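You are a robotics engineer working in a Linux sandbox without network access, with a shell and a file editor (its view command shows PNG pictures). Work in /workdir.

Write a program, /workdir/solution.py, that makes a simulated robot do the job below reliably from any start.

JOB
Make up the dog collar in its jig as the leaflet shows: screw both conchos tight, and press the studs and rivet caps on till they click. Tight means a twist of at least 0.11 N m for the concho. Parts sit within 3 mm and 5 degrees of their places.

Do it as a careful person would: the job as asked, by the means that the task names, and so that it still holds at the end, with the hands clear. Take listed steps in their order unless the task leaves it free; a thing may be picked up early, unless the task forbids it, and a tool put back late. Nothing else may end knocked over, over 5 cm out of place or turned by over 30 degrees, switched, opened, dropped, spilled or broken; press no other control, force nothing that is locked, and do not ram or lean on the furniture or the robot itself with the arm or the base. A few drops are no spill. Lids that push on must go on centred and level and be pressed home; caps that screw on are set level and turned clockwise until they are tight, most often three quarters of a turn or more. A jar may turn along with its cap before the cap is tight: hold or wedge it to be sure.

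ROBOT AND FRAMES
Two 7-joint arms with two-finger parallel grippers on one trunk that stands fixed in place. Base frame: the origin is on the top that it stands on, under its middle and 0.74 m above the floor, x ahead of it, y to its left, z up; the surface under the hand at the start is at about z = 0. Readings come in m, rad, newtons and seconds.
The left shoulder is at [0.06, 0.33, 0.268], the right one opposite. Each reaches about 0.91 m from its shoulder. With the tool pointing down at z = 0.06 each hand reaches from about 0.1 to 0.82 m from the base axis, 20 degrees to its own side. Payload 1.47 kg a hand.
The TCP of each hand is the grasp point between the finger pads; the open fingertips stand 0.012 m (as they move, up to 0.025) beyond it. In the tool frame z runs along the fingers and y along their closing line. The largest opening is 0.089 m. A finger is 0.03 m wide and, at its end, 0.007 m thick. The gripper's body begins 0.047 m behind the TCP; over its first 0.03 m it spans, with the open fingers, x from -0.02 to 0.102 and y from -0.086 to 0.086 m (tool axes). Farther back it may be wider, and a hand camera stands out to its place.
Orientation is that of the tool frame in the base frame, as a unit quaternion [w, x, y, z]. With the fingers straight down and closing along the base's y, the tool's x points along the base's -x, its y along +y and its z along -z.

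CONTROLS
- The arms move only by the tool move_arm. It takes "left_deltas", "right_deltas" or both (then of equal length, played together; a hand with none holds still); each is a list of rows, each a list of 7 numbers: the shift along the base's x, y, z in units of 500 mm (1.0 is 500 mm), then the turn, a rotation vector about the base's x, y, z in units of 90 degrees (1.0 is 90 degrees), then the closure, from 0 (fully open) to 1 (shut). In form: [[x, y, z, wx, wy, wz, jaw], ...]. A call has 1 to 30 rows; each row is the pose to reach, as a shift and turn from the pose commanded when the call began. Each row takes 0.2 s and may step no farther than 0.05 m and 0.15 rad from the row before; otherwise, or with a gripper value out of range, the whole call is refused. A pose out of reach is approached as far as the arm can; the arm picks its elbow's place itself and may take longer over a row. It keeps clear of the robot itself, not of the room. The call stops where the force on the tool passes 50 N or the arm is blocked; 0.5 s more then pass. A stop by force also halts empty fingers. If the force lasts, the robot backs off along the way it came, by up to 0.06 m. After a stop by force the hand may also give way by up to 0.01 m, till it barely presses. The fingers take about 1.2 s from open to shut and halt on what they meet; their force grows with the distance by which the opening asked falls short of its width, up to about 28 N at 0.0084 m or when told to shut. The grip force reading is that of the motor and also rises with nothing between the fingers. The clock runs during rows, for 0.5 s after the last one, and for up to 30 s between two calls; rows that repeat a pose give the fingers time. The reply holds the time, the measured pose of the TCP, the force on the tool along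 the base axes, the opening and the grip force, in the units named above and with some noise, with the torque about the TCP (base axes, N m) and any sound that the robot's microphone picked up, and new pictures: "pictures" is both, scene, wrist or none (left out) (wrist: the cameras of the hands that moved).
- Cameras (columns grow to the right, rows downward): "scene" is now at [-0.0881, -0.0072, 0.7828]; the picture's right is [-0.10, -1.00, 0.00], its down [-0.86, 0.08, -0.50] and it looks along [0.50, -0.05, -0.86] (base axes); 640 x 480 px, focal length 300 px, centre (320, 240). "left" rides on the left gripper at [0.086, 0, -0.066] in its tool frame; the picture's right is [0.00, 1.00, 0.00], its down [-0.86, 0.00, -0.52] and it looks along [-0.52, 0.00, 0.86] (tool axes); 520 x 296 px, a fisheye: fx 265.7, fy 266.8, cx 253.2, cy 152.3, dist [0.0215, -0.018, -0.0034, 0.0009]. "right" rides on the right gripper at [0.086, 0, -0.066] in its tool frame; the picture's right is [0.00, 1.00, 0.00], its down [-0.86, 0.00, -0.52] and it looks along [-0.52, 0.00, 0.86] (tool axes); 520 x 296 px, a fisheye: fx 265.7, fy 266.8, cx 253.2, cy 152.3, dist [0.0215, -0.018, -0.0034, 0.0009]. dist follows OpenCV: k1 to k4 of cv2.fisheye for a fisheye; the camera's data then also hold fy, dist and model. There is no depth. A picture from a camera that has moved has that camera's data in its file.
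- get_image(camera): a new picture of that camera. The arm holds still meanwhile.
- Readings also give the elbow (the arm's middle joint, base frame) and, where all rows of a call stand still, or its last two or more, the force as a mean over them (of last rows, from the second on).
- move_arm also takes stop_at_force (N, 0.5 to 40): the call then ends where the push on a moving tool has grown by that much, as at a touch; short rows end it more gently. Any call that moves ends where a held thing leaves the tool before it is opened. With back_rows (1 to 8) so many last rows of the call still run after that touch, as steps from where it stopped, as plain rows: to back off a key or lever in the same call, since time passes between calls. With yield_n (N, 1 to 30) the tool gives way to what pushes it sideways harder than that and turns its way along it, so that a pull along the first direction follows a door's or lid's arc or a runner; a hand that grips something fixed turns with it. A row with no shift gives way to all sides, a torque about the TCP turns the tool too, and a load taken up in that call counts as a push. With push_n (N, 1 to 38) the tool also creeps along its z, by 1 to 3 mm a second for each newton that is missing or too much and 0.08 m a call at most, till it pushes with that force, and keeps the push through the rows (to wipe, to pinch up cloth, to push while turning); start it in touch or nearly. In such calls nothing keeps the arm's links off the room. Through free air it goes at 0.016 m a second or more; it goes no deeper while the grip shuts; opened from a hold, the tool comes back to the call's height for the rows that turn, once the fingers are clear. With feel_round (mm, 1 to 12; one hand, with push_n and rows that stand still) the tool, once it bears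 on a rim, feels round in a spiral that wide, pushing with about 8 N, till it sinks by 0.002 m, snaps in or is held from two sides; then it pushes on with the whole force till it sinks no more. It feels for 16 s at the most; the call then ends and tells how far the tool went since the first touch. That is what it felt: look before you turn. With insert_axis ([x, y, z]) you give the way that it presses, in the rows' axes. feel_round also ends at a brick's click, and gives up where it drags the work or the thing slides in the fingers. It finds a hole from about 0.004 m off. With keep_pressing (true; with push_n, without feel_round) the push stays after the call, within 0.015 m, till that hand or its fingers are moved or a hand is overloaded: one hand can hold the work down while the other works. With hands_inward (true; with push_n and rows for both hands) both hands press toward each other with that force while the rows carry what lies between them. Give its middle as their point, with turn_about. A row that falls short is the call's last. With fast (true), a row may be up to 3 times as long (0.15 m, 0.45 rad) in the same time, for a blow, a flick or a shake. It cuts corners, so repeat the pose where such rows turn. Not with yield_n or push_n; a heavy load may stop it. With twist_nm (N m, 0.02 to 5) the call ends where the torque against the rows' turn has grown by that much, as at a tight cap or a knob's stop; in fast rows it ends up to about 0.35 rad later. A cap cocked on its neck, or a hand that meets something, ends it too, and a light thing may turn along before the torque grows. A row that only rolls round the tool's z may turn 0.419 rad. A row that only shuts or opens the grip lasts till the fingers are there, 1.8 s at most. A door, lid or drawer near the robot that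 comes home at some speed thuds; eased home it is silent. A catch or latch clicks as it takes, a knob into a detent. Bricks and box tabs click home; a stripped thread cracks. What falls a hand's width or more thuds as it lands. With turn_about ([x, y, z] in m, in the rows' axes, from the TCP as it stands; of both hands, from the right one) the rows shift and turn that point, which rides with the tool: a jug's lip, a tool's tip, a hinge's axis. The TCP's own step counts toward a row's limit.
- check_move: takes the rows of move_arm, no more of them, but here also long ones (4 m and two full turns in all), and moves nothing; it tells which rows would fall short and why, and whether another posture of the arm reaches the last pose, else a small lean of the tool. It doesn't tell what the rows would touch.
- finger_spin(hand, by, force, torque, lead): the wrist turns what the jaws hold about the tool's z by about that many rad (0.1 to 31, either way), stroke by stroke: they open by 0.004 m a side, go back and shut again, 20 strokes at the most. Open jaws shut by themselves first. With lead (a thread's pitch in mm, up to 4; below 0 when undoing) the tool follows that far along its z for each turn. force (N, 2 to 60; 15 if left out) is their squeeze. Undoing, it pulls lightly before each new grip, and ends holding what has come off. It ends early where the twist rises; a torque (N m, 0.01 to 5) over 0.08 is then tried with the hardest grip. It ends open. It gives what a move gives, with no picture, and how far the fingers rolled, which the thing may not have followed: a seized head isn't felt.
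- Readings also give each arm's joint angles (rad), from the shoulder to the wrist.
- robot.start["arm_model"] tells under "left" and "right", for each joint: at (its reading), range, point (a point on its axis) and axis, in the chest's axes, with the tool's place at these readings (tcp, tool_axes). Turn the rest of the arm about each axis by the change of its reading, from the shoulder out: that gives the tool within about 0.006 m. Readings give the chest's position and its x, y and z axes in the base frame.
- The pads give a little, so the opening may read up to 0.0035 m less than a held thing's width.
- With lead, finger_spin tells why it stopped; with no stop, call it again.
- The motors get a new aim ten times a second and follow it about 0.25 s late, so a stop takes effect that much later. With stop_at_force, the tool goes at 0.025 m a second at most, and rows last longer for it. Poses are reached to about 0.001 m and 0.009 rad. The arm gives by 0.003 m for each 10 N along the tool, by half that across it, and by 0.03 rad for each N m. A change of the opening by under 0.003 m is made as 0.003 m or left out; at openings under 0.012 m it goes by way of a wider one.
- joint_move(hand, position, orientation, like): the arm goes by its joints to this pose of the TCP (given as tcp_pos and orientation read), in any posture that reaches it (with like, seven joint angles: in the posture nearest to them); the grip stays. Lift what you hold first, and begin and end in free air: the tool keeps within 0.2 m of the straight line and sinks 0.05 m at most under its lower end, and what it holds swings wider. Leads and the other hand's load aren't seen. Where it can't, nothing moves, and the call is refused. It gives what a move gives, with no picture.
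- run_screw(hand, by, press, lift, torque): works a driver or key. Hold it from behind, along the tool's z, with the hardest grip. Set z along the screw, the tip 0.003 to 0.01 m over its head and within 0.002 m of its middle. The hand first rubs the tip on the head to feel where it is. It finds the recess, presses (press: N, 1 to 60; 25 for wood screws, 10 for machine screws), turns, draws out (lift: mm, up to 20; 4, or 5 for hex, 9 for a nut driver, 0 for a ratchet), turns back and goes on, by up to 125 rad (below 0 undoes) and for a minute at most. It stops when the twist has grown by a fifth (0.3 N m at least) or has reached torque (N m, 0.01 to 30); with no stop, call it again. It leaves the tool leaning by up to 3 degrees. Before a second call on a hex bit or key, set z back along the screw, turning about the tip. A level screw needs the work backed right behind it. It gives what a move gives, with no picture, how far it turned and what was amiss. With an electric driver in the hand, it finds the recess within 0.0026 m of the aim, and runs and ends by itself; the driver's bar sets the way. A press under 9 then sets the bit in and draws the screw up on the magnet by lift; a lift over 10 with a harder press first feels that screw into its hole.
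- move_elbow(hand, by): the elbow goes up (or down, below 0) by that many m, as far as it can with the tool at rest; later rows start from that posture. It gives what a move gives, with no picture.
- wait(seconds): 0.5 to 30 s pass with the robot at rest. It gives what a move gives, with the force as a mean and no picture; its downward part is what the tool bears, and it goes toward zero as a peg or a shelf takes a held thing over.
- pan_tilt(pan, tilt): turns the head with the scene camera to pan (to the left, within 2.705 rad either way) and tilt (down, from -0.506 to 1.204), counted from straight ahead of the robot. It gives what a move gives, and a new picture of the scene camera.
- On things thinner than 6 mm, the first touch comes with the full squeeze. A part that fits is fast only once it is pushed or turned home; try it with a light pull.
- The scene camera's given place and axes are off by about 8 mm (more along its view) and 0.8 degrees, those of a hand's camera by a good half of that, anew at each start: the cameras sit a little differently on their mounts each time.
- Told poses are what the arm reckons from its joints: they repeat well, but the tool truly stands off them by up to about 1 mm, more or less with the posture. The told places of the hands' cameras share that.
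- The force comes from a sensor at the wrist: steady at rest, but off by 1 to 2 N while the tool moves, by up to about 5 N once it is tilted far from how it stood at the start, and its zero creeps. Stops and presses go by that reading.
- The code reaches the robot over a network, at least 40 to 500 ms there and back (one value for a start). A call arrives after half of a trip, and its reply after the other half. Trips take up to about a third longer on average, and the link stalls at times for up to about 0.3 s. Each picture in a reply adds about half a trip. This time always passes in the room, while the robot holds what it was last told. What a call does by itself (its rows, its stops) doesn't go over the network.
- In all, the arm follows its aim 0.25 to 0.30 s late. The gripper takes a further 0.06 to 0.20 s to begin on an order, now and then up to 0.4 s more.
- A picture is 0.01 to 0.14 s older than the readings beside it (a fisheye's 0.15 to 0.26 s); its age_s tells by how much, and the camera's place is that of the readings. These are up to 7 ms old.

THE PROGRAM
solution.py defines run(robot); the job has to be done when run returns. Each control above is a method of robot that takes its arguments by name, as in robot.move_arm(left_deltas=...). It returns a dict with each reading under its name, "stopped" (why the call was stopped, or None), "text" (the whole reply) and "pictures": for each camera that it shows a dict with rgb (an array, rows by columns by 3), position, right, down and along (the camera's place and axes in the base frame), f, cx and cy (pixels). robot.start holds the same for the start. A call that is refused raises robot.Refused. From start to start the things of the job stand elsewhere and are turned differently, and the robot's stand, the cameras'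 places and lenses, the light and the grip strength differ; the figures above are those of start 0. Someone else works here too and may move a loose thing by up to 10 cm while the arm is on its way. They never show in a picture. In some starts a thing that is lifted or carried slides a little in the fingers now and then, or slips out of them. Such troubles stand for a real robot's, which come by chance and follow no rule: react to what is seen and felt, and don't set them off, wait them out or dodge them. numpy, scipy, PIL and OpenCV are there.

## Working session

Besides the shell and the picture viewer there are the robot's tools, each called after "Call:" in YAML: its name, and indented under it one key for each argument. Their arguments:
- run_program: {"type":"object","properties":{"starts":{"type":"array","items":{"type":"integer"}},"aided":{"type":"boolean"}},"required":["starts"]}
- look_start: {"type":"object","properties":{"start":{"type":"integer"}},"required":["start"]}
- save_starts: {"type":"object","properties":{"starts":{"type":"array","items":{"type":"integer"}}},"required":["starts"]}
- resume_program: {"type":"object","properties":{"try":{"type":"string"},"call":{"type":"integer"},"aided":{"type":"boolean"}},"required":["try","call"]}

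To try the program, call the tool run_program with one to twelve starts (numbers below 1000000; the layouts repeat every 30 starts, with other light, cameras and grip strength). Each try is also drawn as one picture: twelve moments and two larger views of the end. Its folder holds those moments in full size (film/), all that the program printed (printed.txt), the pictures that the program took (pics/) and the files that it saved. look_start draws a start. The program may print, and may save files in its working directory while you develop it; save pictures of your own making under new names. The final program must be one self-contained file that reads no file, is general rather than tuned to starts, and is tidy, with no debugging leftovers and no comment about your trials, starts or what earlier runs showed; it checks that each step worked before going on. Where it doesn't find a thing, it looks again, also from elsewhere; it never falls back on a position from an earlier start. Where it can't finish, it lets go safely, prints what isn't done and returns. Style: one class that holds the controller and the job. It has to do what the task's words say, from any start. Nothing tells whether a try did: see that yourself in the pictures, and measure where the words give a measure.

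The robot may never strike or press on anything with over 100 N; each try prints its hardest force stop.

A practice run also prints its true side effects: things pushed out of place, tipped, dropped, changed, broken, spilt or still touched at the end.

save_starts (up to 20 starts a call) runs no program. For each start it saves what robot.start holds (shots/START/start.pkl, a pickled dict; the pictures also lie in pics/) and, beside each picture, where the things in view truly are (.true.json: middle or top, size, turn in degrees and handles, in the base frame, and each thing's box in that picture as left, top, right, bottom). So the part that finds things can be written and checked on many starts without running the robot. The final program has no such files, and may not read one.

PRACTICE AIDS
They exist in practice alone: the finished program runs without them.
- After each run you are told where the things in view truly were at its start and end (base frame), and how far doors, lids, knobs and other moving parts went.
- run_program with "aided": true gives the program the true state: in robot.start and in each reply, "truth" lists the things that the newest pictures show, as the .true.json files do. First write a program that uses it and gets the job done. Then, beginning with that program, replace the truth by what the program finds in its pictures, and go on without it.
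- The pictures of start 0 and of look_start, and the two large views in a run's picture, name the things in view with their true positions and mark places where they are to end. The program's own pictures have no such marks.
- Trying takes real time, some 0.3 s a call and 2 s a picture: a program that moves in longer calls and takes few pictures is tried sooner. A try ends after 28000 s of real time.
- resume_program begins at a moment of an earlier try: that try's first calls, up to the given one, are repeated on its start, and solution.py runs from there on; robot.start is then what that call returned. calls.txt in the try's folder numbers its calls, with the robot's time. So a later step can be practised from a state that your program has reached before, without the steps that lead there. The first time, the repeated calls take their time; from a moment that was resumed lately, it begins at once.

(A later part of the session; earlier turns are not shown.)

```bash
cd /workdir; sed -n 1,480p dev/core_b.py
```

```text
class CollarMaker:
    """Works with one hand at a time; a step that goes wrong raises RuntimeError and is tried afresh."""

    def __init__(self, robot):
        self.robot = robot
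        self.faults = (RuntimeError, robot.Refused)
        self.state = robot.start
        self.arms = robot.start['arm_model']
        self.chest = np.array(robot.start['chest position']) * 1000
        self.hand, self.aim, self.opening = None, None, FULL_OPENING
        self.mounts = {hand: np.zeros(6) for hand in HANDS}
        self.board = self.leaflet = self.grip = None
        self.strap = make_flat('strap', 0)
        self.flats = [self.strap, make_flat('plate', 0)]
        self.flats += [make_flat('rosette' if letter == 'B' else 'tab', y) for y, letter, _ in POSTS if letter in 'BC']
        self.posts = [SimpleNamespace(name=f'{FASTENERS[letter][0]} on post {number}', kind=FASTENERS[letter][0],
                                      seat=STRAP_TOP + FASTENERS[letter][1], place=(COLLAR[0], COLLAR[1] + y, tip),
                                      letter=letter, covered=False, done=False)
                      for number, (y, letter, tip) in enumerate(POSTS, 1)]
        self.parts, self.spools, self.troubles, self.barred = [], [], [], []
        self.clicked, self.setbacks = False, 0
        self.random = np.random.default_rng(0)

    # Readings and kinematics

    def pose(self):
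        w, x, y, z = self.state[self.hand + '_orientation']
        return np.array(self.state[self.hand + '_tcp_pos']) * 1000, Rotation.from_quat([x, y, z, w]).as_matrix()

    def joints(self, hand):
        return np.array(self.state[hand + '_joint angles'])

    def width(self):
        return self.state[self.hand + '_width'] * 1000

    def force(self):
        return np.array(self.state[self.hand + '_wrist_force'])

    def give(self):
        """How far the TCP yields to each newton, as a matrix."""
        tcp, _, points, hinges = self.kinematics(self.hand, self.joints(self.hand)[None])
        levers = np.cross(hinges[0], tcp - points[0])
        return levers.T @ levers * JOINT_COMPLIANCE + np.eye(3) * TOOL_COMPLIANCE

    def shoulder(self, hand):
        return self.chest + np.array(self.arms[hand]['point'][0]) * 1000

    def kinematics(self, hand, postures):
        """TCP, tool axes, and each joint's point and axis for a stack of postures."""
        arm = self.arms[hand]
        turn = np.tile(np.eye(3), (len(postures), 1, 1))
        shift = np.tile(self.chest, (len(postures), 1))
        points, axes = [], []
        for point, axis, angle in zip(np.array(arm['point']) * 1000, np.array(arm['axis']), (postures - arm['at']).T):
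            points.append(turn @ point + shift)
            axes.append(turn @ axis)
            turn = turn @ rotation(np.outer(angle, axis))
            shift = points[-1] - turn @ point
        tcp = turn @ (np.array(arm['tcp']) * 1000) + shift
        return tcp, turn @ np.array(arm['tool_axes']).T, np.stack(points, 1), np.stack(axes, 1)

    def solve(self, hand, positions, axes, seeds):
        """Postures for a stack of poses, the elbow as upright as the joint limits allow; NaN if none."""
        low, high = (np.array(self.arms[hand]['range']) + np.outer(JOINT_MARGINS, [1, -1])).T
        postures = np.array(seeds, float)
        for step in range(30):
            tcp, tool, points, hinges = self.kinematics(hand, postures)
            error = np.c_[(positions - tcp) / 300, Rotation.from_matrix(axes @ tool.swapaxes(1, 2)).as_rotvec()]
            jacobian = np.concatenate([np.cross(hinges, tcp[:, None] - points) / 300, hinges], 2)
            beyond = np.clip(postures, low, high) - postures
            pull, stiffness = beyond.copy(), (beyond != 0) + 1e-4
            if step < 24:
                pull[:, 2] -= 2e-3 * postures[:, 2]
                stiffness[:, 2] += 2e-3
            change = np.linalg.solve(jacobian @ jacobian.swapaxes(1, 2) + stiffness[:, None] * np.eye(7),
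                                     jacobian @ error[..., None] + pull[..., None])[..., 0]
            postures += change * np.minimum(1, 0.4 / (np.abs(change).max(1, keepdims=True) + 1e-9))
        postures[(np.abs(error).max(1) > 5e-3) | (np.abs(beyond).max(1) > 0.01)] = np.nan
        return postures

    def postures(self, hand, positions, axes):
        """The handiest posture for each pose, from which the hand can also rise, and how awkward it is."""
        positions, axes = np.asarray(positions, float), np.asarray(axes, float)
        reach = positions - 240 * axes[:, :, 2] - self.shoulder(hand)
        bearing = np.arctan2(reach[:, 1], reach[:, 0]) * self.arms[hand]['axis'][0][2]
        best, cost = np.full((len(positions), 7), np.nan), np.full(len(positions), np.inf)
        prisms = self.obstacles()
        for swing, wrist in ((0, 0), (0, 1.3), (0, -1.3), (0.8, 0), (-0.8, 0)):
            todo = np.flatnonzero(cost > 0.6)
            if not len(todo):
                break
            seeds = np.tile([0.0, 0.1, swing, 2.3, wrist, 0.7 + abs(wrist) / 2, 0.0], (len(todo), 1))
            seeds[:, 0] = bearing[todo] - swing
            _, tool, _, hinges = self.kinematics(hand, seeds)
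            seeds[:, 6] = np.arctan2(np.sum(np.cross(tool[:, :, 1], axes[todo, :, 1]) * hinges[:, 6], 1),
                                     np.sum(tool[:, :, 1] * axes[todo, :, 1], 1))
            found = self.solve(hand, positions[todo], axes[todo], seeds)
            awkward = (2 * np.abs(found[:, 2]) + 0.3 * np.abs(found[:, 4]) + 2 * np.maximum(1.2 - found[:, 3], 0)
                       + 8 * np.maximum(0.2 - found[:, 5], 0) + 4 * np.maximum(np.abs(found[:, 6]) - 2.7, 0))
            awkward += sum(5 * (np.abs(found - posture)[:, :6].max(1) < 0.3) for posture in self.barred)
            better = (awkward < cost[todo]) & (np.abs(found[:, 2]) < ELBOW_SWING)
            if better.any():
                risen = self.solve(hand, positions[todo[better]] + 50 * UP, axes[todo[better]], found[better])
                gap = self.forearm_gap(hand, found[better], prisms)
                free = (gap > 8) & np.isfinite(risen[:, 0])
                awkward[better] += np.where(free, 0.05 * np.maximum(35 - gap, 0), np.inf)
                better &= awkward < cost[todo]
            best[todo[better]], cost[todo[better]] = found[better], awkward[better]
        return best, cost

    def forearm_gap(self, hand, postures, prisms):
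        """Room between the forearm and the prisms, the head's column or the other arm's base."""
        tcp, _, points, _ = self.kinematics(hand, postures)
        forearm = np.linspace(points[:, 5], (points[:, 3] + points[:, 5]) / 2, 5, axis=1)
        links = np.concatenate([forearm, (0.7 * points[:, 5] + 0.3 * tcp)[:, None]], 1)
        outward = links - self.shoulder(HANDS[hand == HANDS[0]])
        from_base = np.hypot(apart(outward, 0 * UP), np.maximum(outward[..., 2], 0))
        own = np.minimum(apart(links, self.chest) - 120, from_base - 190)
        return np.minimum(clearance(forearm, np.full(5, 60.0), prisms), own.min(1))

    def choose(self, positions, axes, costs):
        """The hand, the index and the posture of the best of some poses, given their costs for each hand.

        After setbacks, chance has a say, so that what failed is not done the same way again.
        """
        best = (np.inf,)
        for hand in sorted(costs, key=lambda hand: hand != self.hand):
            cost = costs[hand] + self.random.exponential(0.01 + 0.4 * self.setbacks, len(positions))
            cost += 1.5 * (hand != self.hand)
            order = np.argsort(cost)[:480]
            for batch in np.array_split(order, 1 + len(order) // 80):
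                batch = batch[cost[batch] < best[0] - 0.3]
                if not len(batch):
                    break
                postures, awkward = self.postures(hand, positions[batch], axes[batch])
                total = cost[batch] + 2 * awkward + 0.3 * np.abs(np.nan_to_num(postures) - self.joints(hand)).max(1)
                if total.min() < best[0]:
                    best = total.min(), hand, batch[total.argmin()], postures[total.argmin()]
        if not np.isfinite(best[0]):
            raise RuntimeError('no hand can get there')
        return best[1:]

    # What is where

    def fixed_obstacles(self):
        """The table, the robot's own bases, the leaflet, the bench's far ends and the jig."""
        prisms = [[(0, 0, 0, 2000, 2000, 0, 0), (10, 0, 0, 0, 0, 38, 800)],
                  [(*self.shoulder(hand)[:2], 0, 0, 0, 65, 330) for hand in HANDS]]
        if self.board is not None:
            card = [(114 + 159 * share, 0, 0, 120, 222, 0, 265 * (share + 1 / 16)) for share in np.arange(16) / 16]
            jig = FIXTURES + [(x, y, 0, length, width, 0, top) for x, y, length, width, top in BLOCKS + RESTS]
            jig += [(*post.place[:2], 0, 0, 0, 2.5, post.place[2]) for post in self.posts]
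            jig += [(*post.place[:2], 0, 0, 0, PROFILES[post.kind][1][1], post.seat - 2 * PROFILES[post.kind][0][0])
                    for post in self.posts if post.covered]
            prisms += [placed_prisms(card, self.leaflet * [1, 1, 1, 1, 0, 0]), placed_prisms(jig, self.board)]
        return np.vstack(prisms)

    def obstacles(self, *left_out, bench=True):
        left_out = [id(thing) for thing in (*left_out, self.grip and self.grip.thing)]
        prisms = [self.fixed_obstacles()]
        if self.board is not None:
            prisms += [placed_prisms(BENCH_ENDS, self.board)] * bench
            prisms += [placed_prisms(flat.prisms, flat.pose) for flat in self.flats if id(flat) not in left_out]
        return np.vstack(prisms + [footprint(part) for part in self.parts + self.spools if id(part) not in left_out])

    def on_board(self, place):
        """The pose of a place on the board."""
        return np.r_[placed(place, self.board), self.board[3], 0, 0]

    # Moves

    def command(self, control, **arguments):
        self.state = getattr(self.robot, control)(**arguments)
        self.clicked |= 'snap' in self.state['text']
        if self.grip and ('left the tool' in (self.state['stopped'] or '') or self.width() < 4):
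            self.aim = self.pose()
            self.let_go()
            raise RuntimeError('the part slipped out of the fingers')
        return not self.state['stopped'] and 'out of reach' not in self.state['text']

    def move(self, position=None, axes=None, opening=None, speed=120.0, hold=0, **options):
        """Go straight to a pose; tells whether the move ran to its end."""
        start, start_axes = self.aim
        position = start if position is None else np.asarray(position, float)
        axes = start_axes if axes is None else axes
        if opening is not None:
            self.opening = float(np.clip(opening, 0, FULL_OPENING))
        shift = position - start
        turn = Rotation.from_matrix(axes @ start_axes.T).as_rotvec()
        count = int(np.clip(np.ceil(max(np.linalg.norm(shift) / (0.2 * speed), np.linalg.norm(turn) / 0.12)), 1, 24))
        rows = [[*(shift * share / 500), *(turn * share / (np.pi / 2)), 1 - self.opening / FULL_OPENING]
                for share in np.minimum(np.arange(1, count + hold + 1) / count, 1)]
        done = self.command('move_arm', **{self.hand + '_deltas': np.array(rows).tolist()}, **options)
        self.aim = (position, axes) if done else self.pose()
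        if 'push_n' in options:
            self.aim = at_height(position, (self.pose()[0] - self.give() @ self.force())[2]), axes
        elif 'as much as was asked' in self.state['text']:
            self.aim = start + unit(shift) * (unit(shift) @ (self.pose()[0] - start)), axes
        return done

    def steer(self, position, axes=None, **options):
        """Move on to a place, allowing for the error with which the last one was reached."""
        return self.move(position + np.clip(self.aim[0] - self.pose()[0], -1, 1) * [0.7, 0.7, 0], axes, **options)

    def rise(self, height):
        position = self.aim[0]
        if position[2] < height:
            self.move(at_height(position, height))

    def take_over(self, hand):
        self.hand = hand
        self.aim, self.opening = self.pose(), self.width()

    def travel(self, hand, position, axes, like):
        """Go to a pose in free air, in a posture like the given one, by a route that keeps clear of everything."""
        if hand != self.hand:
            if self.hand:
                self.park()
            self.take_over(hand)
        prisms, refusals = self.obstacles(), 0
        posture = self.solve(hand, position[None], axes[None], [like])[0]
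        if np.isnan(posture).any():
            raise RuntimeError(f'out of the reach of the {hand} arm')

        def gap(postures):
            tcp, tool, _, _ = self.kinematics(hand, postures)
            gaps = [hand_gap(tcp, tool, self.width(), prisms), self.forearm_gap(hand, postures, prisms)]
            if self.grip:
                gaps.append(clearance(tcp[:, None] + self.grip.load @ tool.swapaxes(1, 2), 3.0, prisms))
            return np.min(gaps)

        seeds = np.array([self.joints(hand), posture, (self.joints(hand) + posture) / 2])
        margin = min(12.0, gap(seeds[:2]) - 2)
        for height, reach, limit in ((120, 680, 900), (200, 560, 350), (300, 480, 330)):
            places, tools, _, _ = self.kinematics(hand, seeds)
            outward = (places - self.shoulder(hand)) * [1, 1, 0]
            places += unit(outward) * np.clip(apart(outward, 0 * UP), 300, reach)[:, None] - outward
            places[:, 0], places[:, 2] = np.minimum(places[:, 0], limit), np.maximum(places[:, 2], height)
            raised = self.solve(hand, places, tools, seeds)
            raised[np.abs(raised[:, 2]) > ELBOW_SWING] = np.nan
            first, last, middle = zip(places, tools, raised)
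            for vias in ([], [middle], [last], [first], [first, last], [first, middle, last]):
                route = vias + [(position, axes, posture)]
                corners = np.array([self.joints(hand)] + [stop[2] for stop in route])
                if refusals < 4 and np.isfinite(corners).all() and margin <= gap(np.vstack([
                        np.linspace(a, b, 8 + int(14 * np.abs(b - a).max())) for a, b in zip(corners, corners[1:])])):
                    try:
                        for stop in route:
                            self.swing(*stop)
                        return
                    except self.robot.Refused:
                        refusals += 1
        self.barred.append(posture)
        raise RuntimeError(f'no clear route for the {hand} arm')

    def swing(self, position, axes, posture):
        x, y, z, w = Rotation.from_matrix(axes).as_quat().tolist()
        done = self.command('joint_move', hand=self.hand, position=(position / 1000).tolist(),
                            orientation=[w, x, y, z], like=posture.tolist())
        self.aim = (position, axes) if done else self.pose()
        if not done:
            raise RuntimeError(f'the {self.hand} arm was stopped on its way')

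    def park(self):
        posture = np.array([*PARKED, np.clip(self.joints(self.hand)[6], -2.4, 2.4)])
        position, axes, _, _ = self.kinematics(self.hand, posture[None])
        self.travel(self.hand, position[0], axes[0], posture)
        self.hand = None

    # Looking

    def photograph(self, position=None, opening=None):
        self.move(position, opening=opening, hold=1, pictures='wrist')
        pictures = self.state['pictures']
        if self.hand not in pictures:
            self.command('get_image', camera=self.hand)
        return hand_view(self.state['pictures'][self.hand], self.pose()[0], self.width(), self.mounts[self.hand])

    def shoot(self, hand, position, heading):
        """A picture from a given place."""
        axes = tool_axes(heading)
        self.travel(hand, position, axes, self.choose(position[None], axes[None], {hand: 0})[2])
        return self.photograph(opening=FULL_OPENING)

    def look_at(self, point, count, views=(), height=68):
        """The given views and so many more of a point, each from a new side."""
        grid = lattice(np.arange(12) * np.pi / 6, [-35, 0, 35], [-50, 0, 50], [0])
        axes = tool_axes(grid[:, 0])
        positions = at_height(point, max(point[2], 12) + height) + (axes @ grid[:, 1:, None])[..., 0]
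        sights = unit(positions + axes @ CAMERA_AXES @ CAMERA_OFFSET - point)
        prisms = self.obstacles()
        others = prisms[[beside(point, prism) > 3 for prism in prisms]]
        hidden = np.maximum(9 - clearance(point + sights[:, None] * np.arange(15, 150, 8)[:, None], 1e-3, others), 0)
        base = np.where(hand_gap(positions, axes, FULL_OPENING, prisms) > 10, 0.4 * hidden, np.inf)
        views = list(views)
        for _ in range(count):
            alike = np.max([sights @ unit(view.origin - point) for view in views] + [np.full(len(base), 0.7)], 0)
            cost = base - 6 * np.arccos(np.minimum(alike, 1))
            hand, best, posture = self.choose(positions, axes, dict.fromkeys(HANDS, cost))
            self.travel(hand, positions[best], axes[best], posture)
            views.append(self.photograph(opening=FULL_OPENING))
        return views

    def overview(self):
        """Park both hands and find the board and the leaflet with the head's camera."""
        for hand in HANDS:
            self.take_over(hand)
            x, y, z = self.aim[0]
            self.move([min(x, 330), y, max(z, 330)], speed=200)
        for hand in HANDS:
            self.take_over(hand)
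            self.park()
        rim, strap = rectangle(0, 0, *BOARD_SIZE, BOARD_TOP, 25), self.strap.look.rim[::3] + self.strap.rack
        for pan, tilt in self.random.normal((0, 1.1), (0.2, 0.03), (4, 2)) if self.setbacks else [(0, 1.1)]:
            self.command('pan_tilt', pan=float(pan), tilt=float(min(tilt, 1.2)))
            view = make_view(self.state['pictures']['scene'])
            yaws = np.arange(-0.3, 0.31, 0.04)
            board, plainness = find_rough(
                lambda poses: cover(view, rim, poses, 'board', 16) + cover(view, strap, poses, 'strap', 14)
                - cover(view, strap, poses, 'board', 14), np.arange(160, 520, 8), np.arange(-280, 280, 8), yaws)
            if plainness > 0.6:
                self.board = board
                self.leaflet, _ = find_rough(lambda poses: cover(view, leaflet_card().rim, poses, 'paper', 14),
                                             board[0] + np.arange(130, 400, 8), board[1] + np.arange(-240, 240, 8),
                                             yaws, pitch=-np.arctan2(265, 159))
                for flat in self.flats:
                    flat.pose = self.on_board(flat.rack)
                return
        raise RuntimeError('the jig is not to be seen')

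    def sweep(self, hand, across):
        """Pictures from the middle of the board to beyond its end on a hand's side, and one back into its lee."""
        side, views = np.sign(self.shoulder(hand)[1]), []
        for number, along in enumerate((-10, 100, 210, 320, 430, 370)):
            position = placed([across - 40 * (number % 2), side * along, 150], self.board)
            try:
                views.append(self.shoot(hand, position, self.board[3] + side * np.pi * (0.5 if number == 5 else -0.5)))
            except self.faults as setback:
                print(f'A view is left out: {setback}.')
        return views

    def survey(self):
        """Calibrate both hands' cameras on the jig, and find everything on and around it."""
        self.overview()
        plate = self.flats[1]
        racked = joined((wood(), 0), (self.strap.look, self.strap.rack), (plate.look, plate.rack))
        seen = []
        for hand in HANDS:
            side = np.sign(self.shoulder(hand)[1])
            position = placed([25, 20 * side, 150], self.board)
            x, y, _ = position - self.shoulder(hand)
            views = [self.shoot(hand, position, np.arctan2(y, x) + side * turn) for turn in (2.4, 0.8, -0.8, -2.4)]
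            views += self.sweep(hand, 70)
            for view in views:
                aim_view(view, np.zeros(6))
            self.mounts[hand], board, quality = fit_mount(racked, views[:7], self.board)
            if quality < 0.7:
                raise RuntimeError(f'the {hand} camera does not show the jig as expected')
            self.leaflet[:2] += (board - self.board)[:2]
            self.board = board
            for flat in self.flats:
                flat.pose = self.on_board(flat.rack)
            seen += [aim_view(view, self.mounts[hand]) for view in views]
        rim = placed(leaflet_card().rim[:, 0], self.leaflet)
        seen.sort(key=lambda view: -sample(view.clear, project(view, rim)).sum())
        self.leaflet, _ = fit_drawings([leaflet_card()], seen[:7], self.leaflet, [6, 14, 0, 0.015, 0, 0])
        self.spools = self.find_spools(seen)
        self.take_stock(seen, placed([50, 0, 0], self.board), (240, 480))
        return True

    def find_spools(self, views):
        """The spools on the bench, by the rings of their tops."""
        rings = np.vstack([circle(0, 18.5, 16), circle(0, 7, 8)])
        steps, spools = np.arange(-170, 171, 3), []
        for view in views:
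            tops = lattice(view.origin[0] + steps, view.origin[1] + steps, [44])
            strength = scan(lambda batch: match(view, rings + batch[:, None, None], 1 / len(rings), None, 1.2)[0], tops)
            view.cache.clear()
            for top in tops[peaks(strength.reshape(len(steps), -1), 0.55, 9).ravel()]:
                if beside(top, placed_prisms(FIXTURES, self.board)[0]) > 15 and all(
                        apart(top, spool.centre) > 25 for spool in spools):
                    showing = self.showing(views, top, self.fixed_obstacles(), 65)
                    spool = fit_part('spool', showing, top, 2, np.zeros(1), 1)
                    if spool.quality > 0.75:
                        spools.append(spool)
        return spools

    @staticmethod
    def showing(views, point, prisms, reach):
        """Close-ups from the nearest views that show a point."""
        views = sorted(views, key=lambda view: np.linalg.norm(view.origin - point))
        views = [view for view in views if in_sight(view, point[None], prisms)[0]][:5] or views[:1]
        return [closeup(view, point, reach) for view in views]

    def take_stock(self, views, middle, reach, least=0.17):
        """Replace what is known of the small parts in a rectangle by what the views show there."""
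        self.parts = [part for part in self.parts if (np.abs(part.centre - middle)[:2] > reach).any()]
        prisms = self.obstacles(bench=False)
        xs, ys = (middle[axis] + np.arange(-reach[axis] - 30, reach[axis] + 30, 1.5) for axis in (0, 1))
        plan = lattice(xs, ys, [7]).reshape(len(xs), len(ys), 3)
        board, collar = placed_prisms(FIXTURES[:2], self.board)
        on_strap = beside(plan, placed_prisms(self.strap.prisms, self.strap.pose)[0]) < -2
        plan[..., 2] += np.where(on_strap, self.strap.pose[2], BOARD_TOP * (beside(plan, board) < 0))
        within = (np.abs(plan - middle)[..., :2] <= np.add(reach, 4)).all(-1) & (on_strap | (beside(plan, collar) > 2))
        shines = [sample(glints(view), project(view, plan + 11 * UP)) for view in views]
        agreed = sum(shine > 0.15 for shine in shines) > 1
        spots = []
        for view, shine in zip(views, shines):
            pixels, near = project(view, plan), within & (np.linalg.norm(plan - view.origin, axis=-1) < 330)
            cues = [('stud', 0.14 * shine * agreed, 0.03)]
            for kind in ('cap', 'concho', 'stud'):
                alike = sample(likeness(view, kind), pixels)
                solid = cv2.morphologyEx(alike, cv2.MORPH_OPEN, np.ones((4, 4)), anchor=(1, 1))
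                cues.append((kind, smooth(solid, 0.42 * PROFILES[kind][1][1]) - smooth(alike, 13), 0.14))
            for kind, strength, threshold in cues:
                found = near & peaks(strength, threshold, 7)
                if found.any():
                    found[found] = (in_sight(view, plan[found], prisms)
                                    & (clearance(plan[found][:, None] - 5 * UP, 0, prisms) > 3.5))
                    spots += [(*spot, kind, view) for spot in zip(strength[found], plan[found])]
            view.cache.clear()
        tried = []
        for _, point, kind, view in sorted(spots, key=lambda spot: -spot[0]):
            unsure = [part for part in self.parts if part.quality < (0.3 if part.kind == kind else 0.45)]
            prisms = self.obstacles(*unsure, bench=False)
            if (all(apart(point, other) > 5 for other, sort in tried if sort == kind)
                    and in_sight(view, point[None], prisms)[0]):
                tried.append((point, kind))
                self.try_part(kind, self.showing(views, point, prisms, 36), point, least)

    def try_part(self, kind, views, point, least):
        """Note a part of a kind near a point if it fits the views, and fits better than what was seen there."""
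        floors = grounds(point, self.obstacles(*self.parts))
        part = fit_part(kind, views, point, 4, floors)
        if part.quality > 0.12 and apart(part.centre, point) > 4:
            part = max(part, fit_part(kind, views, part.centre, 2, floors), key=merit)
        rivals = [min(beside(part.centre, footprint(other)), beside(other.centre, footprint(part))) < 3
                  for other in self.parts]
        if part.quality > least and all(merit(part) > merit(other) for other in compress(self.parts, rivals)):
            self.parts = [*compress(self.parts, np.logical_not(rivals)), part]

    def examine(self, part):
        """Look closely at a part, wherever it is now, until its pose is plain."""
        place, views = part.centre, []
        for count in (3, 1, 1):
            views = self.look_at(place, count, views)
            self.take_stock(views, place, (45, 45))
            found = [other for other in self.parts if other.kind == part.kind and apart(other.centre, place) < 45]
            if not found:
                self.take_stock(self.look_at(place, 3, height=150), place, (140, 140))
                raise RuntimeError(f'the {part.kind} is not where it was expected')
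            part = min(found, key=lambda other: apart(other.centre, place))
            if part.doubt < 0.72 and part.quality > 0.3 and apart(part.centre, place) < 25:
                break
            place = part.centre
        return part

    def register(self, views):
        """Find the board anew in views taken near the collar."""
        if self.strap.done:
            models = [joined((wood(), 0), (drawing('bright', self.strap.look.rim, 1.7), self.strap.seat))]
        else:
            models = [wood(), drawing('red', rectangle(COLLAR[0], -25, 19, 250, 16.5, 10), 4)]
        for spread in (1, 5):
            board, quality = fit_drawings(models, views, self.board, np.array([1.5, 1.5, 0.6, 0.005, 0, 0]) * spread)
            if quality > 0.5:
                self.board = board * [1, 1, 0, 1, 0, 0]
                for flat in self.flats:
                    if flat.done:
                        flat.pose = self.on_board(flat.seat)
                return
        raise RuntimeError('the jig is not where it was')

    def find_flat(self, flat):
        """Look at a flat part from two sides, and search around if it is not where it was."""
        for _ in range(2):
            views = self.look_at(flat.pose[:3], 2)
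            turn = 0.015 if flat is self.strap else 0 if flat.name == 'rosette' else 0.06
```

```bash
cd /workdir; sed -n 481,965p dev/core_b.py
```

```text
            pose, quality = fit_drawings([flat.look], views, flat.pose, [2.5, 2.5, 2.5, turn, turn / 2, 0.04])
            if quality > 0.7:
                flat.pose = pose
                return views
            views = self.look_at(flat.pose[:3], 2, height=150)
            others = [other.pose for other in self.flats if other is not flat]
            steps = np.arange(-130, 131, 4)
            yaws = flat.pose[3] + ([0] if turn == 0 else np.arange(-12, 12) * turn * 4.4)
            flat.pose, _ = find_rough(
                lambda poses: sum(cover(view, flat.look.rim[::3], poses, flat.name, 6) for view in views)
                * (apart(poses[:, None], np.array(others)).min(1) > 12),
                flat.pose[0] + steps, flat.pose[1] + steps, yaws, z=20)
            flat.pose, _ = fit_drawings([flat.look], views, flat.pose, [4, 4, 6, turn, turn, 0.1])
        raise RuntimeError(f'the {flat.name} is not to be seen')

    # Holding

    def close_on(self, position, axes, width):
        """Come down round a thing and shut the fingers on it."""
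        self.clicked = False
        self.move(position + 13 * UP, axes, hold=2)
        self.steer(position, axes, speed=15, hold=1, stop_at_force=7)
        if self.pose()[0][2] > position[2] + 2.5:
            raise RuntimeError('the fingers met something on their way down')
        self.move(opening=0)
        if not -4 < self.width() - width < 3:
            self.move(opening=width + 8, hold=2)
            raise RuntimeError('the fingers did not close on the part as planned')

    def let_go(self):
        """Open the fingers a little; what they held is taken to lie below them."""
        grip, self.grip = self.grip, None
        position, axes = self.pose()
        centre = position + axes @ grip.centre
        floor = grounds(centre, self.fixed_obstacles())[-1]
        if hasattr(grip.thing, 'kind'):
            grip.thing.centre, grip.thing.axis = at_height(centre, floor + 8), axes @ grip.axis
        else:
            turned = Rotation.from_matrix(axes @ grip.frame).as_euler('ZXY')
            grip.thing.pose = np.r_[centre[:2], min(centre[2] - 2.5, floor + 10), turned[0], 0, 0]
        self.move(opening=grip.width + grip.margin, hold=3)

    def feel_onto(self, position, axes, above, entered):
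        """Lower what is held over its post, trying round about until the TCP gets below a height.

        A part that has clicked, or that pulls when it is lifted, is on its post as well.
        """
        idle = self.force()[2]
        for x, y in SEARCH:
            target = position + axes @ [x, y, 0]
            if not self.steer(at_height(target, above), axes, speed=25, stop_at_force=6):
                raise RuntimeError('something is in the way over the post')
            self.steer(target, axes, speed=5, stop_at_force=4.5)
            landed = self.aim[0]
            if self.pose()[0][2] < entered or self.clicked:
                return True
            self.move(at_height(landed, max(above, landed[2] + 2)), hold=2)
            if self.force()[2] < idle - 1.3:
                self.move(landed, speed=10, stop_at_force=6)
                return True
        return False

    # Flat parts

    def plan_flat(self, flat):
        """The hand, grip and turn with which a flat part is best taken to its seat."""
        grid = lattice(np.arange(len(flat.grips)), [2.5, 1.2, -0.3], [9, 5], flat.turns)
        (heading, width, along), (_, sink, margin, turn) = flat.grips[grid[:, 0].astype(int)].T, grid.T
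        local = np.c_[0 * along, along, fingertip(width) - flat.thickness - sink]
        positions, axes = placed(local, flat.pose), frame(flat.pose) @ tool_axes(heading)
        seats = self.on_board(flat.seat) + np.outer(turn, np.eye(6)[3])
        seat_axes = frame(seats) @ tool_axes(heading)
        targets = seats[:, :3] + (frame(seats) @ local[..., None])[..., 0] + np.outer(sink + 1, UP)
        prisms = self.obstacles(flat)
        gap = np.min([hand_gap(positions, axes, width + margin, prisms), hand_gap(positions, axes, width, prisms),
                      hand_gap(targets, seat_axes, width + 7, prisms)], 0)
        swivel = np.abs(np.angle(np.exp(1j * (seats[:, 3] - flat.pose[3]))))
        cost = (2 * (2.5 - sink) + 0.4 * (9 - margin) + 2 * np.maximum(4 - gap, 0) + swivel
                + 0.04 * np.abs(along - flat.grips[0, 2]))
        cost[gap < 1] = np.inf
        hand, best, posture = self.choose(positions, axes, {
            hand: cost + 2 * self.postures(hand, targets, seat_axes)[1] for hand in HANDS})
        tool = tool_axes(heading[best])
        grip = SimpleNamespace(thing=flat, width=width[best], margin=margin[best], lift=max(sink[best], 0) + 1,
                               turn=turn[best], centre=-local[best] @ tool, frame=tool.T)
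        grip.load = grip.centre + (flat.look.rim[:, 0] - flat.thickness * UP) @ tool
        return hand, posture, grip

    def take_flat(self, flat):
        hand, posture, grip = self.plan_flat(flat)

        def tool_pose():
            axes = frame(flat.pose) @ grip.frame.T
            return flat.pose[:3] - axes @ grip.centre, axes

        position, axes = tool_pose()
        self.travel(hand, position + 45 * UP, axes, posture)
        view = self.photograph(opening=FULL_OPENING)
        turn = 0 if flat.name == 'rosette' else 0.015
        pose, quality = fit_drawings([flat.look], [view], flat.pose, [1.5, 1.5, 0, turn, 0, 0])
        if quality < 0.6:
            raise RuntimeError(f'the {flat.name} has been moved')
        flat.pose = pose
        position, axes = tool_pose()
        self.move(position + 35 * UP, axes, grip.width + grip.margin, hold=4)
        self.close_on(position, axes, grip.width)
        grip.centre = (flat.pose[:3] - self.pose()[0]) @ axes * [1, 0, 1]
        grip.source, self.grip = self.pose(), grip
        self.move(position + 8 * UP, speed=30)
        self.move(position + 32 * UP)

    def seat_flat(self, flat):
        """Carry the held flat part over its posts and let it down."""
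        grip, hand = self.grip, self.hand

        def tool_pose():
            seat = self.on_board(flat.seat) + grip.turn * np.eye(6)[3]
            axes = frame(seat) @ grip.frame.T
            return seat[:3] - axes @ grip.centre, axes

        rise = max(tip for _, _, tip in POSTS) - (flat.seat[2] - flat.thickness)
        position, axes = tool_pose()
        hover = position + (rise + 16) * UP + frame(self.board) @ [45 * (flat is self.strap), 0, 0]
        self.travel(hand, hover, axes, self.choose(hover[None], axes[None], {hand: 0})[2])
        for attempt in range(3):
            view = self.photograph(hover)
            guess = np.r_[view.tcp + view.tool @ grip.centre,
                          Rotation.from_matrix(view.tool @ grip.frame).as_euler('ZXY')]
            spread = {'strap': [1.2, 1.2, 0.4, 0.008, 0.015, 0], 'rosette': [1.2, 1.2, 0, 0, 0, 0]}
            spread = spread.get(flat.name, [1.2, 1.2, 0, 0.02, 0, 0]) + attempt * np.eye(6)[2]
            pose, quality = fit_drawings([flat.look], [view], guess, spread)
            if quality > 0.5:
                grip.centre, grip.frame = (pose[:3] - view.tcp) @ view.tool, view.tool.T @ frame(pose)
            blank(view, placed(flat.look.rim[:, 0], pose))
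            self.register([view])
            position, axes = tool_pose()
            axes = axes @ view.tool.T @ self.aim[1]
            self.move(at_height(position, hover[2]), axes)
            if self.feel_onto(position + grip.lift * UP, axes, position[2] + rise + 2, position[2] + grip.lift + 1.5):
                self.let_go()
                self.rise(position[2] + 50)
                return
        raise RuntimeError(f'the {flat.name} does not go over the posts')

    def is_seated(self, flat):
        seat = self.on_board(flat.seat)
        ends = placed(flat.look.rim[:, 0], flat.pose)
        turn = np.abs(np.angle(np.exp(1j * (flat.pose[3] - seat[3] - np.array(flat.turns))))).min()
        return (apart(flat.pose, seat) < 2.5 and flat.pose[2] < seat[2] + 2 and ends[:, 2].max() < seat[2] + 4
                and (flat.name == 'rosette' or turn < (0.012 if flat is self.strap else 0.08)))

    def lay(self, flat):
        """One go at laying a flat part; tells whether it is seated."""
        if self.setbacks:
            self.find_flat(flat)
        if not self.is_seated(flat):
            self.take_flat(flat)
            self.seat_flat(flat)
            self.register(self.find_flat(flat))
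            if not self.is_seated(flat):
                raise RuntimeError(f'the {flat.name} is not seated')
        flat.done = True
        return True

    # Turned parts

    def post_poses(self, post, centre, width):
        """Poses of the TCP that hold an upright part, with this middle in the tool frame, home on a post."""
        headings = self.board[3] + np.arange(24) * np.pi / 12
        axes = tool_axes(headings)
        middle = placed(at_height(post.place, post.seat - PROFILES[post.kind][0][0] + 1), self.board)
        positions = middle - axes @ centre
        gap = hand_gap(positions, axes, width + 8, self.obstacles())
        return positions, axes, np.where(gap > 1.5, np.maximum(4.5 - gap, 0) + 2 * np.abs(np.cos(headings)), np.inf)

    def plan_part(self, part, post):
        """The best grip on a turned part: one that takes it to the post, or else one that sets it upright."""
        tilt, yaw = np.degrees(np.arccos(part.axis[2])), np.arctan2(part.axis[1], part.axis[0])
        upright = tilt < 14
        axis = UP if upright else part.axis
        headings = np.arange(0, 360, 15) if upright or tilt > 172 else [0, 180, 15, -15, 165, 195, 30, -30, 90, -90]
        leans = [0, -12, 12] if upright else [-20, -15, -10, -5, 0, 5, 10, 20, 30]
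        heading, lean, offset, depth, margin = lattice(
            yaw + np.radians(headings), np.radians(leans), [-12, -9, -4, 0, 4, 9, 12], [3, 4.5, 6, 9], [9, 5]).T
        axes = tool_axes(heading, lean)
        closing = axes[:, :, 1]
        skew = np.abs(closing @ axis)
        by_ends = skew > 0.7
        (bottom, _), (_, radius), (shoulder, _) = np.array(PROFILES[part.kind])[:3, :2]
        near, far = extent(part.kind, axis, closing), extent(part.kind, axis, -closing)
        width = np.where(by_ends, near + far, 2 * radius)
        band = np.where(by_ends, 0, (bottom + shoulder) / 2)
        point = part.centre + np.outer(band, axis) + closing * (by_ends * (near - far) / 2)[:, None]
        floor = part.centre[2] - extent(part.kind, axis, -UP)
        depth = np.minimum(depth, (point[:, 2] - floor - 1 - 15 * np.abs(np.sin(lean)) - offset * np.sin(lean))
                           / np.cos(lean))
        pad = np.c_[offset, 0 * offset, fingertip(width) - depth]
        positions = point - (axes @ pad[..., None])[..., 0]
        held = np.where(by_ends[:, None], axis @ axes, unit(axis @ axes * [1, 0, 1]))
        centres = pad - held * band[:, None]
        line = pad[:, None] + held[:, None] * np.linspace(-0.5, 0.5, 7)[:, None] * (shoulder - bottom)
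        inset = np.minimum(15 - np.abs(line[..., 0]), fingertip(width)[:, None] - line[..., 2])
        hold = np.clip(inset / 4, 0, 1).mean(1)
        opening = np.where(by_ends, width, 2 * np.maximum(near - band * (closing @ axis), far + band * (closing @ axis)))
        opening = opening + margin
        prisms = self.obstacles(part)
        gap = np.minimum(hand_gap(positions, axes, opening, prisms), hand_gap(positions, axes, width, prisms))
        cost = (8 * (1 - hold) + 3 * np.maximum(4.5 - gap, 0) + 0.4 * (9 - margin) + 2 * np.abs(lean)
                + np.where(by_ends, 6 + 12 * abs(axis[2]), 14 * skew) + 0.05 * np.abs(offset))
        cost[(gap < 1.2) | (hold < 0.25)] = np.inf
        staged = 8 + landing(part.kind, centres[:, None], held[:, None], width[:, None], LEANS)[1].min(1)
        targets, target_axes, hindrance = self.post_poses(post, [0, 0, fingertip(2 * radius) + bottom + 1], 2 * radius)
        delivery = {hand: np.min(hindrance + 2 * self.postures(hand, targets, target_axes)[1]) for hand in HANDS}
        staged += min(*delivery.values(), 20)
        direct = {hand: upright & (lean == 0) & (np.abs(offset) < 10) & (delivery[hand] < staged) for hand in HANDS}
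        costs = {hand: cost + np.where(direct[hand], delivery[hand], staged) for hand in HANDS}
        hand, best, posture = self.choose(positions, axes, costs)
        grip = SimpleNamespace(thing=part, width=width[best], margin=margin[best], opening=opening[best],
                               centre=centres[best], axis=held[best], load=centres[[best]], direct=direct[hand][best],
                               offset=positions[best] - part.centre, axes=axes[best])
        return hand, posture, grip

    def take_part(self, part, post):
        hand, posture, grip = self.plan_part(part, post)
        self.travel(hand, part.centre + grip.offset + 45 * UP, grip.axes, posture)
        view = self.photograph(opening=FULL_OPENING)
        pose = np.r_[part.centre, part.axis]
        pose = climb(lambda poses: part_match(part.kind, [view], poses, 0.5)[0] - 2 * apart(poses, pose) ** 2,
                     pose, [0.7, 0.7, 0, 0, 0, 0], 6, 50)
        if part_match(part.kind, [view], pose[None], 0.5)[1][0] < 0.25:
            raise RuntimeError(f'the {part.kind} has been moved')
        position = pose[:3] + grip.offset
        self.move(position + 35 * UP, opening=grip.opening, hold=5)
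        self.close_on(position, grip.axes, grip.width)
        grip.centre = grip.centre + (position - self.pose()[0]) @ grip.axes * [1, 0, 1]
        self.grip = grip
        self.move(position + 40 * UP, speed=80)

    def nudge(self, part):
        """Draw a part that defies the fingers into the open, with a shut fingertip on its top."""
        prisms = self.obstacles(part)
        surface = skin(part, 0, 1)
        top = surface[surface[:, 2] > surface[:, 2].max() - 0.3].mean(0)
        heading, bearing, x, y = lattice(*[np.arange(16) * np.pi / 8] * 2, [-10, 0, 10], [-3, 0, 3]).T
        axes, ways = tool_axes(heading), tilted(np.pi / 2, bearing)
        starts = top + (axes @ np.c_[x, y, 0 * x - fingertip(0)][..., None])[..., 0]
        gap = np.min([hand_gap(starts + length * ways - 0.7 * UP, axes, 0, prisms) for length in (0, 12, 24)], 0)
        higher = prisms[prisms[:, 6] > surface[:, 2].min() + 2]
        room = sum(np.minimum(clearance((at_height(top, 0) + length * ways)[:, None], 0, higher), 25)
                   for length in (5, 15, 25))
        cost = (0.3 * (75 - room) + 4 * np.abs(ways @ part.axis) + 0.2 * np.sum((starts - top) * ways, 1)
                + np.maximum(4 - gap, 0) + 0.02 * apart(top + 30 * ways, self.board))
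        hand, best, posture = self.choose(starts, axes, dict.fromkeys(HANDS, np.where(gap > 1.2, cost, np.inf)))
        self.travel(hand, starts[best] + 35 * UP, axes[best], posture)
        self.move(starts[best] + 25 * UP, opening=0, hold=7)
        self.move(starts[best] + 7 * UP, hold=1)
        self.steer(starts[best] - 3 * UP, speed=8, stop_at_force=3)
        self.move(self.aim[0] - self.give() @ (2.5 * UP), hold=1)
        self.move(self.aim[0] + 24 * ways[best], speed=10, hold=2, stop_at_force=8)
        self.move(self.aim[0] + 40 * UP, speed=50)
        part.centre = part.centre + 10 * ways[best]

    def set_down(self):
        """Put the held turned part on a free spot of the board, as nearly upright as it gets."""
        grip, prisms = self.grip, self.obstacles()
        spots = placed(lattice(np.arange(-25, 96, 12), np.arange(-200, 201, 16), [BOARD_TOP]), self.board)
        room = clearance(spots[:, None], 0, prisms[prisms[:, 6] > spots[0, 2] + 2])
        roomy = np.argsort(0.01 * apart(spots, self.aim[0]) - np.minimum(room, 32) + 0.02 * np.abs(spots[:, 1]))[:40]
        heights, badness = landing(grip.thing.kind, grip.centre, grip.axis, grip.width, LEANS)
        spot, lean, heading = lattice(roomy, np.argsort(badness)[:6], np.arange(24) * np.pi / 12).T
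        spot, lean = spot.astype(int), lean.astype(int)
        axes = tool_axes(heading, LEANS[lean])
        positions = (spots[spot] - axes @ grip.centre) * [1, 1, 0] + np.outer(spots[spot, 2] + heights[lean], UP)
        gap = hand_gap(positions, axes, grip.width + 12, prisms[np.abs(prisms[:, 6] - spots[0, 2]) > 1])
        cost = (badness[lean] + 0.25 * np.maximum(32 - room[spot], 0) + 0.5 * np.maximum(10 - gap, 0)
                + 0.003 * apart(positions, self.aim[0]))
        cost[(gap < 4) | (room[spot] < 16)] = np.inf
        hand, best, posture = self.choose(positions, axes, {self.hand: cost})
        self.travel(hand, positions[best] + 35 * UP, axes[best], posture)
        self.move(positions[best] + 7 * UP, hold=1)
        error = np.clip(self.aim[0] - self.pose()[0], -1, 1)
        self.move(positions[best] + error, speed=10, hold=1, stop_at_force=8)
        grip.margin = 12
        self.let_go()
        self.move(positions[best] + 45 * UP, speed=80)

    def put_on(self, post):
        """Carry the held upright part to its post and slip it on."""
        grip, kind = self.grip, post.kind
        positions, axes, cost = self.post_poses(post, grip.centre, grip.width)
        hand, best, posture = self.choose(positions, axes, {self.hand: cost})
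        axes, half = axes[best], -PROFILES[kind][0][0]
        hover = positions[best] + 26 * UP
        self.travel(hand, hover, axes, posture)
        for _ in range(2):
            view = self.photograph(hover)
            self.register([view])
            tip = placed(post.place, self.board)
            grip.centre = at_height(grip.centre, self.gauge(tip + half * UP - axes @ grip.centre) - tip[2] - half)

            def poses(changes):
                return np.c_[view.tcp + (grip.centre + changes * [1, 0, 0]) @ view.tool.T,
                             -tilted(changes[:, 1], 0) @ view.tool.T]

            change = climb(lambda changes: part_match(kind, [view], poses(changes), 0.5)[0]
                           - 2 * changes[:, 0] ** 2 - 100 * changes[:, 1] ** 2, np.zeros(3), [1, 0.05, 0], 6, 50)
            grip.centre = grip.centre + change * [1, 0, 0]
            touch = tip + half * UP - axes @ grip.centre
            depth = tip[2] - post.seat - 0.5
            if self.feel_onto(touch - depth * UP, axes, touch[2] + 2, touch[2] - 1.5):
                post.axis = self.pose()[0] + axes @ grip.centre
                post.covered = True
                self.parts = [part for part in self.parts if part is not grip.thing]
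                self.let_go()
                return
        raise RuntimeError(f'the {kind} does not go onto its post')

    def gauge(self, expected):
        """The TCP's height at which the held part, which may have slid, meets the post's tip beside its bore."""
        aside = expected + 4.7 * self.aim[1][:, 1]
        self.move(aside + 9 * UP)
        if self.steer(aside - 2 * UP, speed=8, stop_at_force=3):
            raise RuntimeError('the post is not to be felt')
        height = self.pose()[0][2]
        self.move(at_height(self.aim[0], height + 2.5), hold=1)
        return height

    def press(self, post):
        """Press a stud or cap down with a shut fingertip until it clicks.

        The arm yields sideways under an upright load and would tilt the part, so each step allows for that.
        """
        def tip():
            position, axes = self.pose()
            return position + fingertip(0) * axes[:, 2]

        top = at_height(post.axis, post.seat - 2 * PROFILES[post.kind][0][0] + fingertip(0))
        self.move(top + 16 * UP)
        top += 3.5 * self.aim[1][:, 1]
        self.move(top + 9 * UP, opening=0, hold=6)
        idle = self.force()
        post.covered = not self.steer(top - 3 * UP, speed=10, stop_at_force=4)
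        touch = tip()
        for push in (5, 9, 13, 17, 21, 25, 29, 33, 37, 39, 0) * post.covered:
            if not (self.clicked and push):
                excess = self.force() - idle - push * UP
                self.move(self.aim[0] + self.give() @ excess + at_height(touch - tip(), 0), speed=15, hold=2)
        self.move(at_height(self.aim[0], top[2] + 30))
        return self.clicked

    def screw(self, post):
        """Turn a concho down until it takes the twist asked for."""
        middle = at_height(post.axis, post.seat + 4.5 + fingertip(25))
        tight = False
        for _ in range(5):
            self.move(middle + 3 * UP, opening=34, hold=3)
            self.steer(middle, speed=20, hold=1, stop_at_force=7)
            self.move(opening=0)
            post.covered = abs(self.width() - 25) < 3
            if post.covered:
                self.command('finger_spin', hand=self.hand, by=14, force=20, torque=TIGHT, lead=0.5)
                self.take_over(self.hand)
                tight = 'torque asked for' in self.state['text']
            if tight or not post.covered:
                break
        self.move(opening=max(self.width(), 34), hold=4)
        self.move(self.aim[0] + 40 * UP)
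        return tight

    def return_to(self, post):
        """Bring the open fingers back over a part that stands on its post."""
        self.register(self.look_at(placed(post.place, self.board), 2))
        post.axis = placed(post.place, self.board)
        positions, axes, cost = self.post_poses(post, [0, 0, fingertip(25)], 25)
        hand, best, posture = self.choose(positions + 30 * UP, axes, dict.fromkeys(HANDS, cost))
        self.travel(hand, positions[best] + 30 * UP, axes[best], posture)
        self.move(opening=34, hold=4)

    def failures(self, part):
        """How often the taking of a part has failed where this one lies."""
        return sum(apart(part.centre, place) < 10 for place in self.troubles)

    def next_part(self, kind):
        """The part of a kind that promises the least trouble.

        If none is known, the bench is searched anew, and then faint likenesses are followed up too.
        """
        views = []
        for across, least in ((None, None), (30, 0.17), (130, 0.11)):
            if across:
                views += [view for hand in HANDS for view in self.sweep(hand, across)]
                self.take_stock(views, placed([50, 0, 0], self.board), (280, 480), least)
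            parts = [part for part in self.parts if part.kind == kind]
            if parts:
                return min(parts, key=lambda part: 250 * self.failures(part) + 200 * (part.axis[2] < 0.9)
                           + 3000 * max(0.3 - part.quality, 0) + apart(part.centre, self.aim[0]))
        raise RuntimeError(f'no {kind} is to be seen')

    def fasten(self, post):
        """One go at a post's stud, cap or concho; tells whether it is fast."""
        if post.covered:
            self.return_to(post)
        else:
            part = self.next_part(post.kind)
            self.troubles.append(part.centre)
            part = self.examine(part)
            if self.failures(part) % 3 == 0 < self.failures(part):
                self.nudge(part)
                return False
            self.take_part(part, post)
            self.troubles.pop()
            if not self.grip.direct:
                self.set_down()
                return False
            self.put_on(post)
        post.done = self.screw(post) if post.kind == 'concho' else self.press(post)
        if not post.covered:
            self.take_stock(self.look_at(post.axis, 3, height=110), post.axis, (90, 90))
        if not post.done:
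            raise RuntimeError(f'the {post.name} is not fast')
        return True

    # The job

    def recover(self):
        """Put down whatever is held and lift the hand clear."""
        if self.grip and hasattr(self.grip.thing, 'kind'):
            self.rise(90)
            self.set_down()
        elif self.grip:
            position, axes = self.grip.source
            self.rise(position[2] + 32)
            self.travel(self.hand, position + 32 * UP, axes, self.joints(self.hand))
            self.move(position + 8 * UP)
            self.move(position, speed=8, stop_at_force=5)
            self.let_go()
        if self.hand:
            self.rise(85)

    def persist(self, step, *things, goes=6):
        """Repeat a step until it reports success."""
        self.setbacks = 0
        for _ in range(goes):
            if self.state['time'] > TIME_ALLOWED:
                break
            try:
                if self.grip:
                    self.recover()
                if step(*things):
                    return True
            except self.faults as setback:
                print(f'Setback: {setback}.')
                self.setbacks += 1
                try:
                    self.recover()
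                except self.faults as further:
                    print(f'Setback: {further}.')
        return False

    def work(self):
        """The steps in the leaflet's order; a step whose footing is missing is left out."""
        if not (self.persist(self.survey, goes=3) and self.persist(self.lay, self.strap)):
            return
        for post in sorted(self.posts, key=lambda post: post.letter):
            under = [flat for flat in self.flats[1:] if post.letter != 'D' and apart(flat.seat, post.place) < 30]
            if all(flat.done or self.persist(self.lay, flat) for flat in under):
                self.persist(self.fasten, post, goes=20)

    def run(self):
        self.work()
        try:
            if self.grip:
                self.move(at_height(self.aim[0], 30), speed=25, stop_at_force=5)
                self.let_go()
            if self.hand:
                self.rise(100)
                self.park()
        except self.faults as setback:
            print(f'Setback: {setback}.')
        missing = [thing.name for thing in self.flats + self.posts if not thing.done]
        print('Not done: ' + ', '.join(missing) + '.' if missing else 'The collar is made up.')


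def run(robot):
    CollarMaker(robot).run()
```

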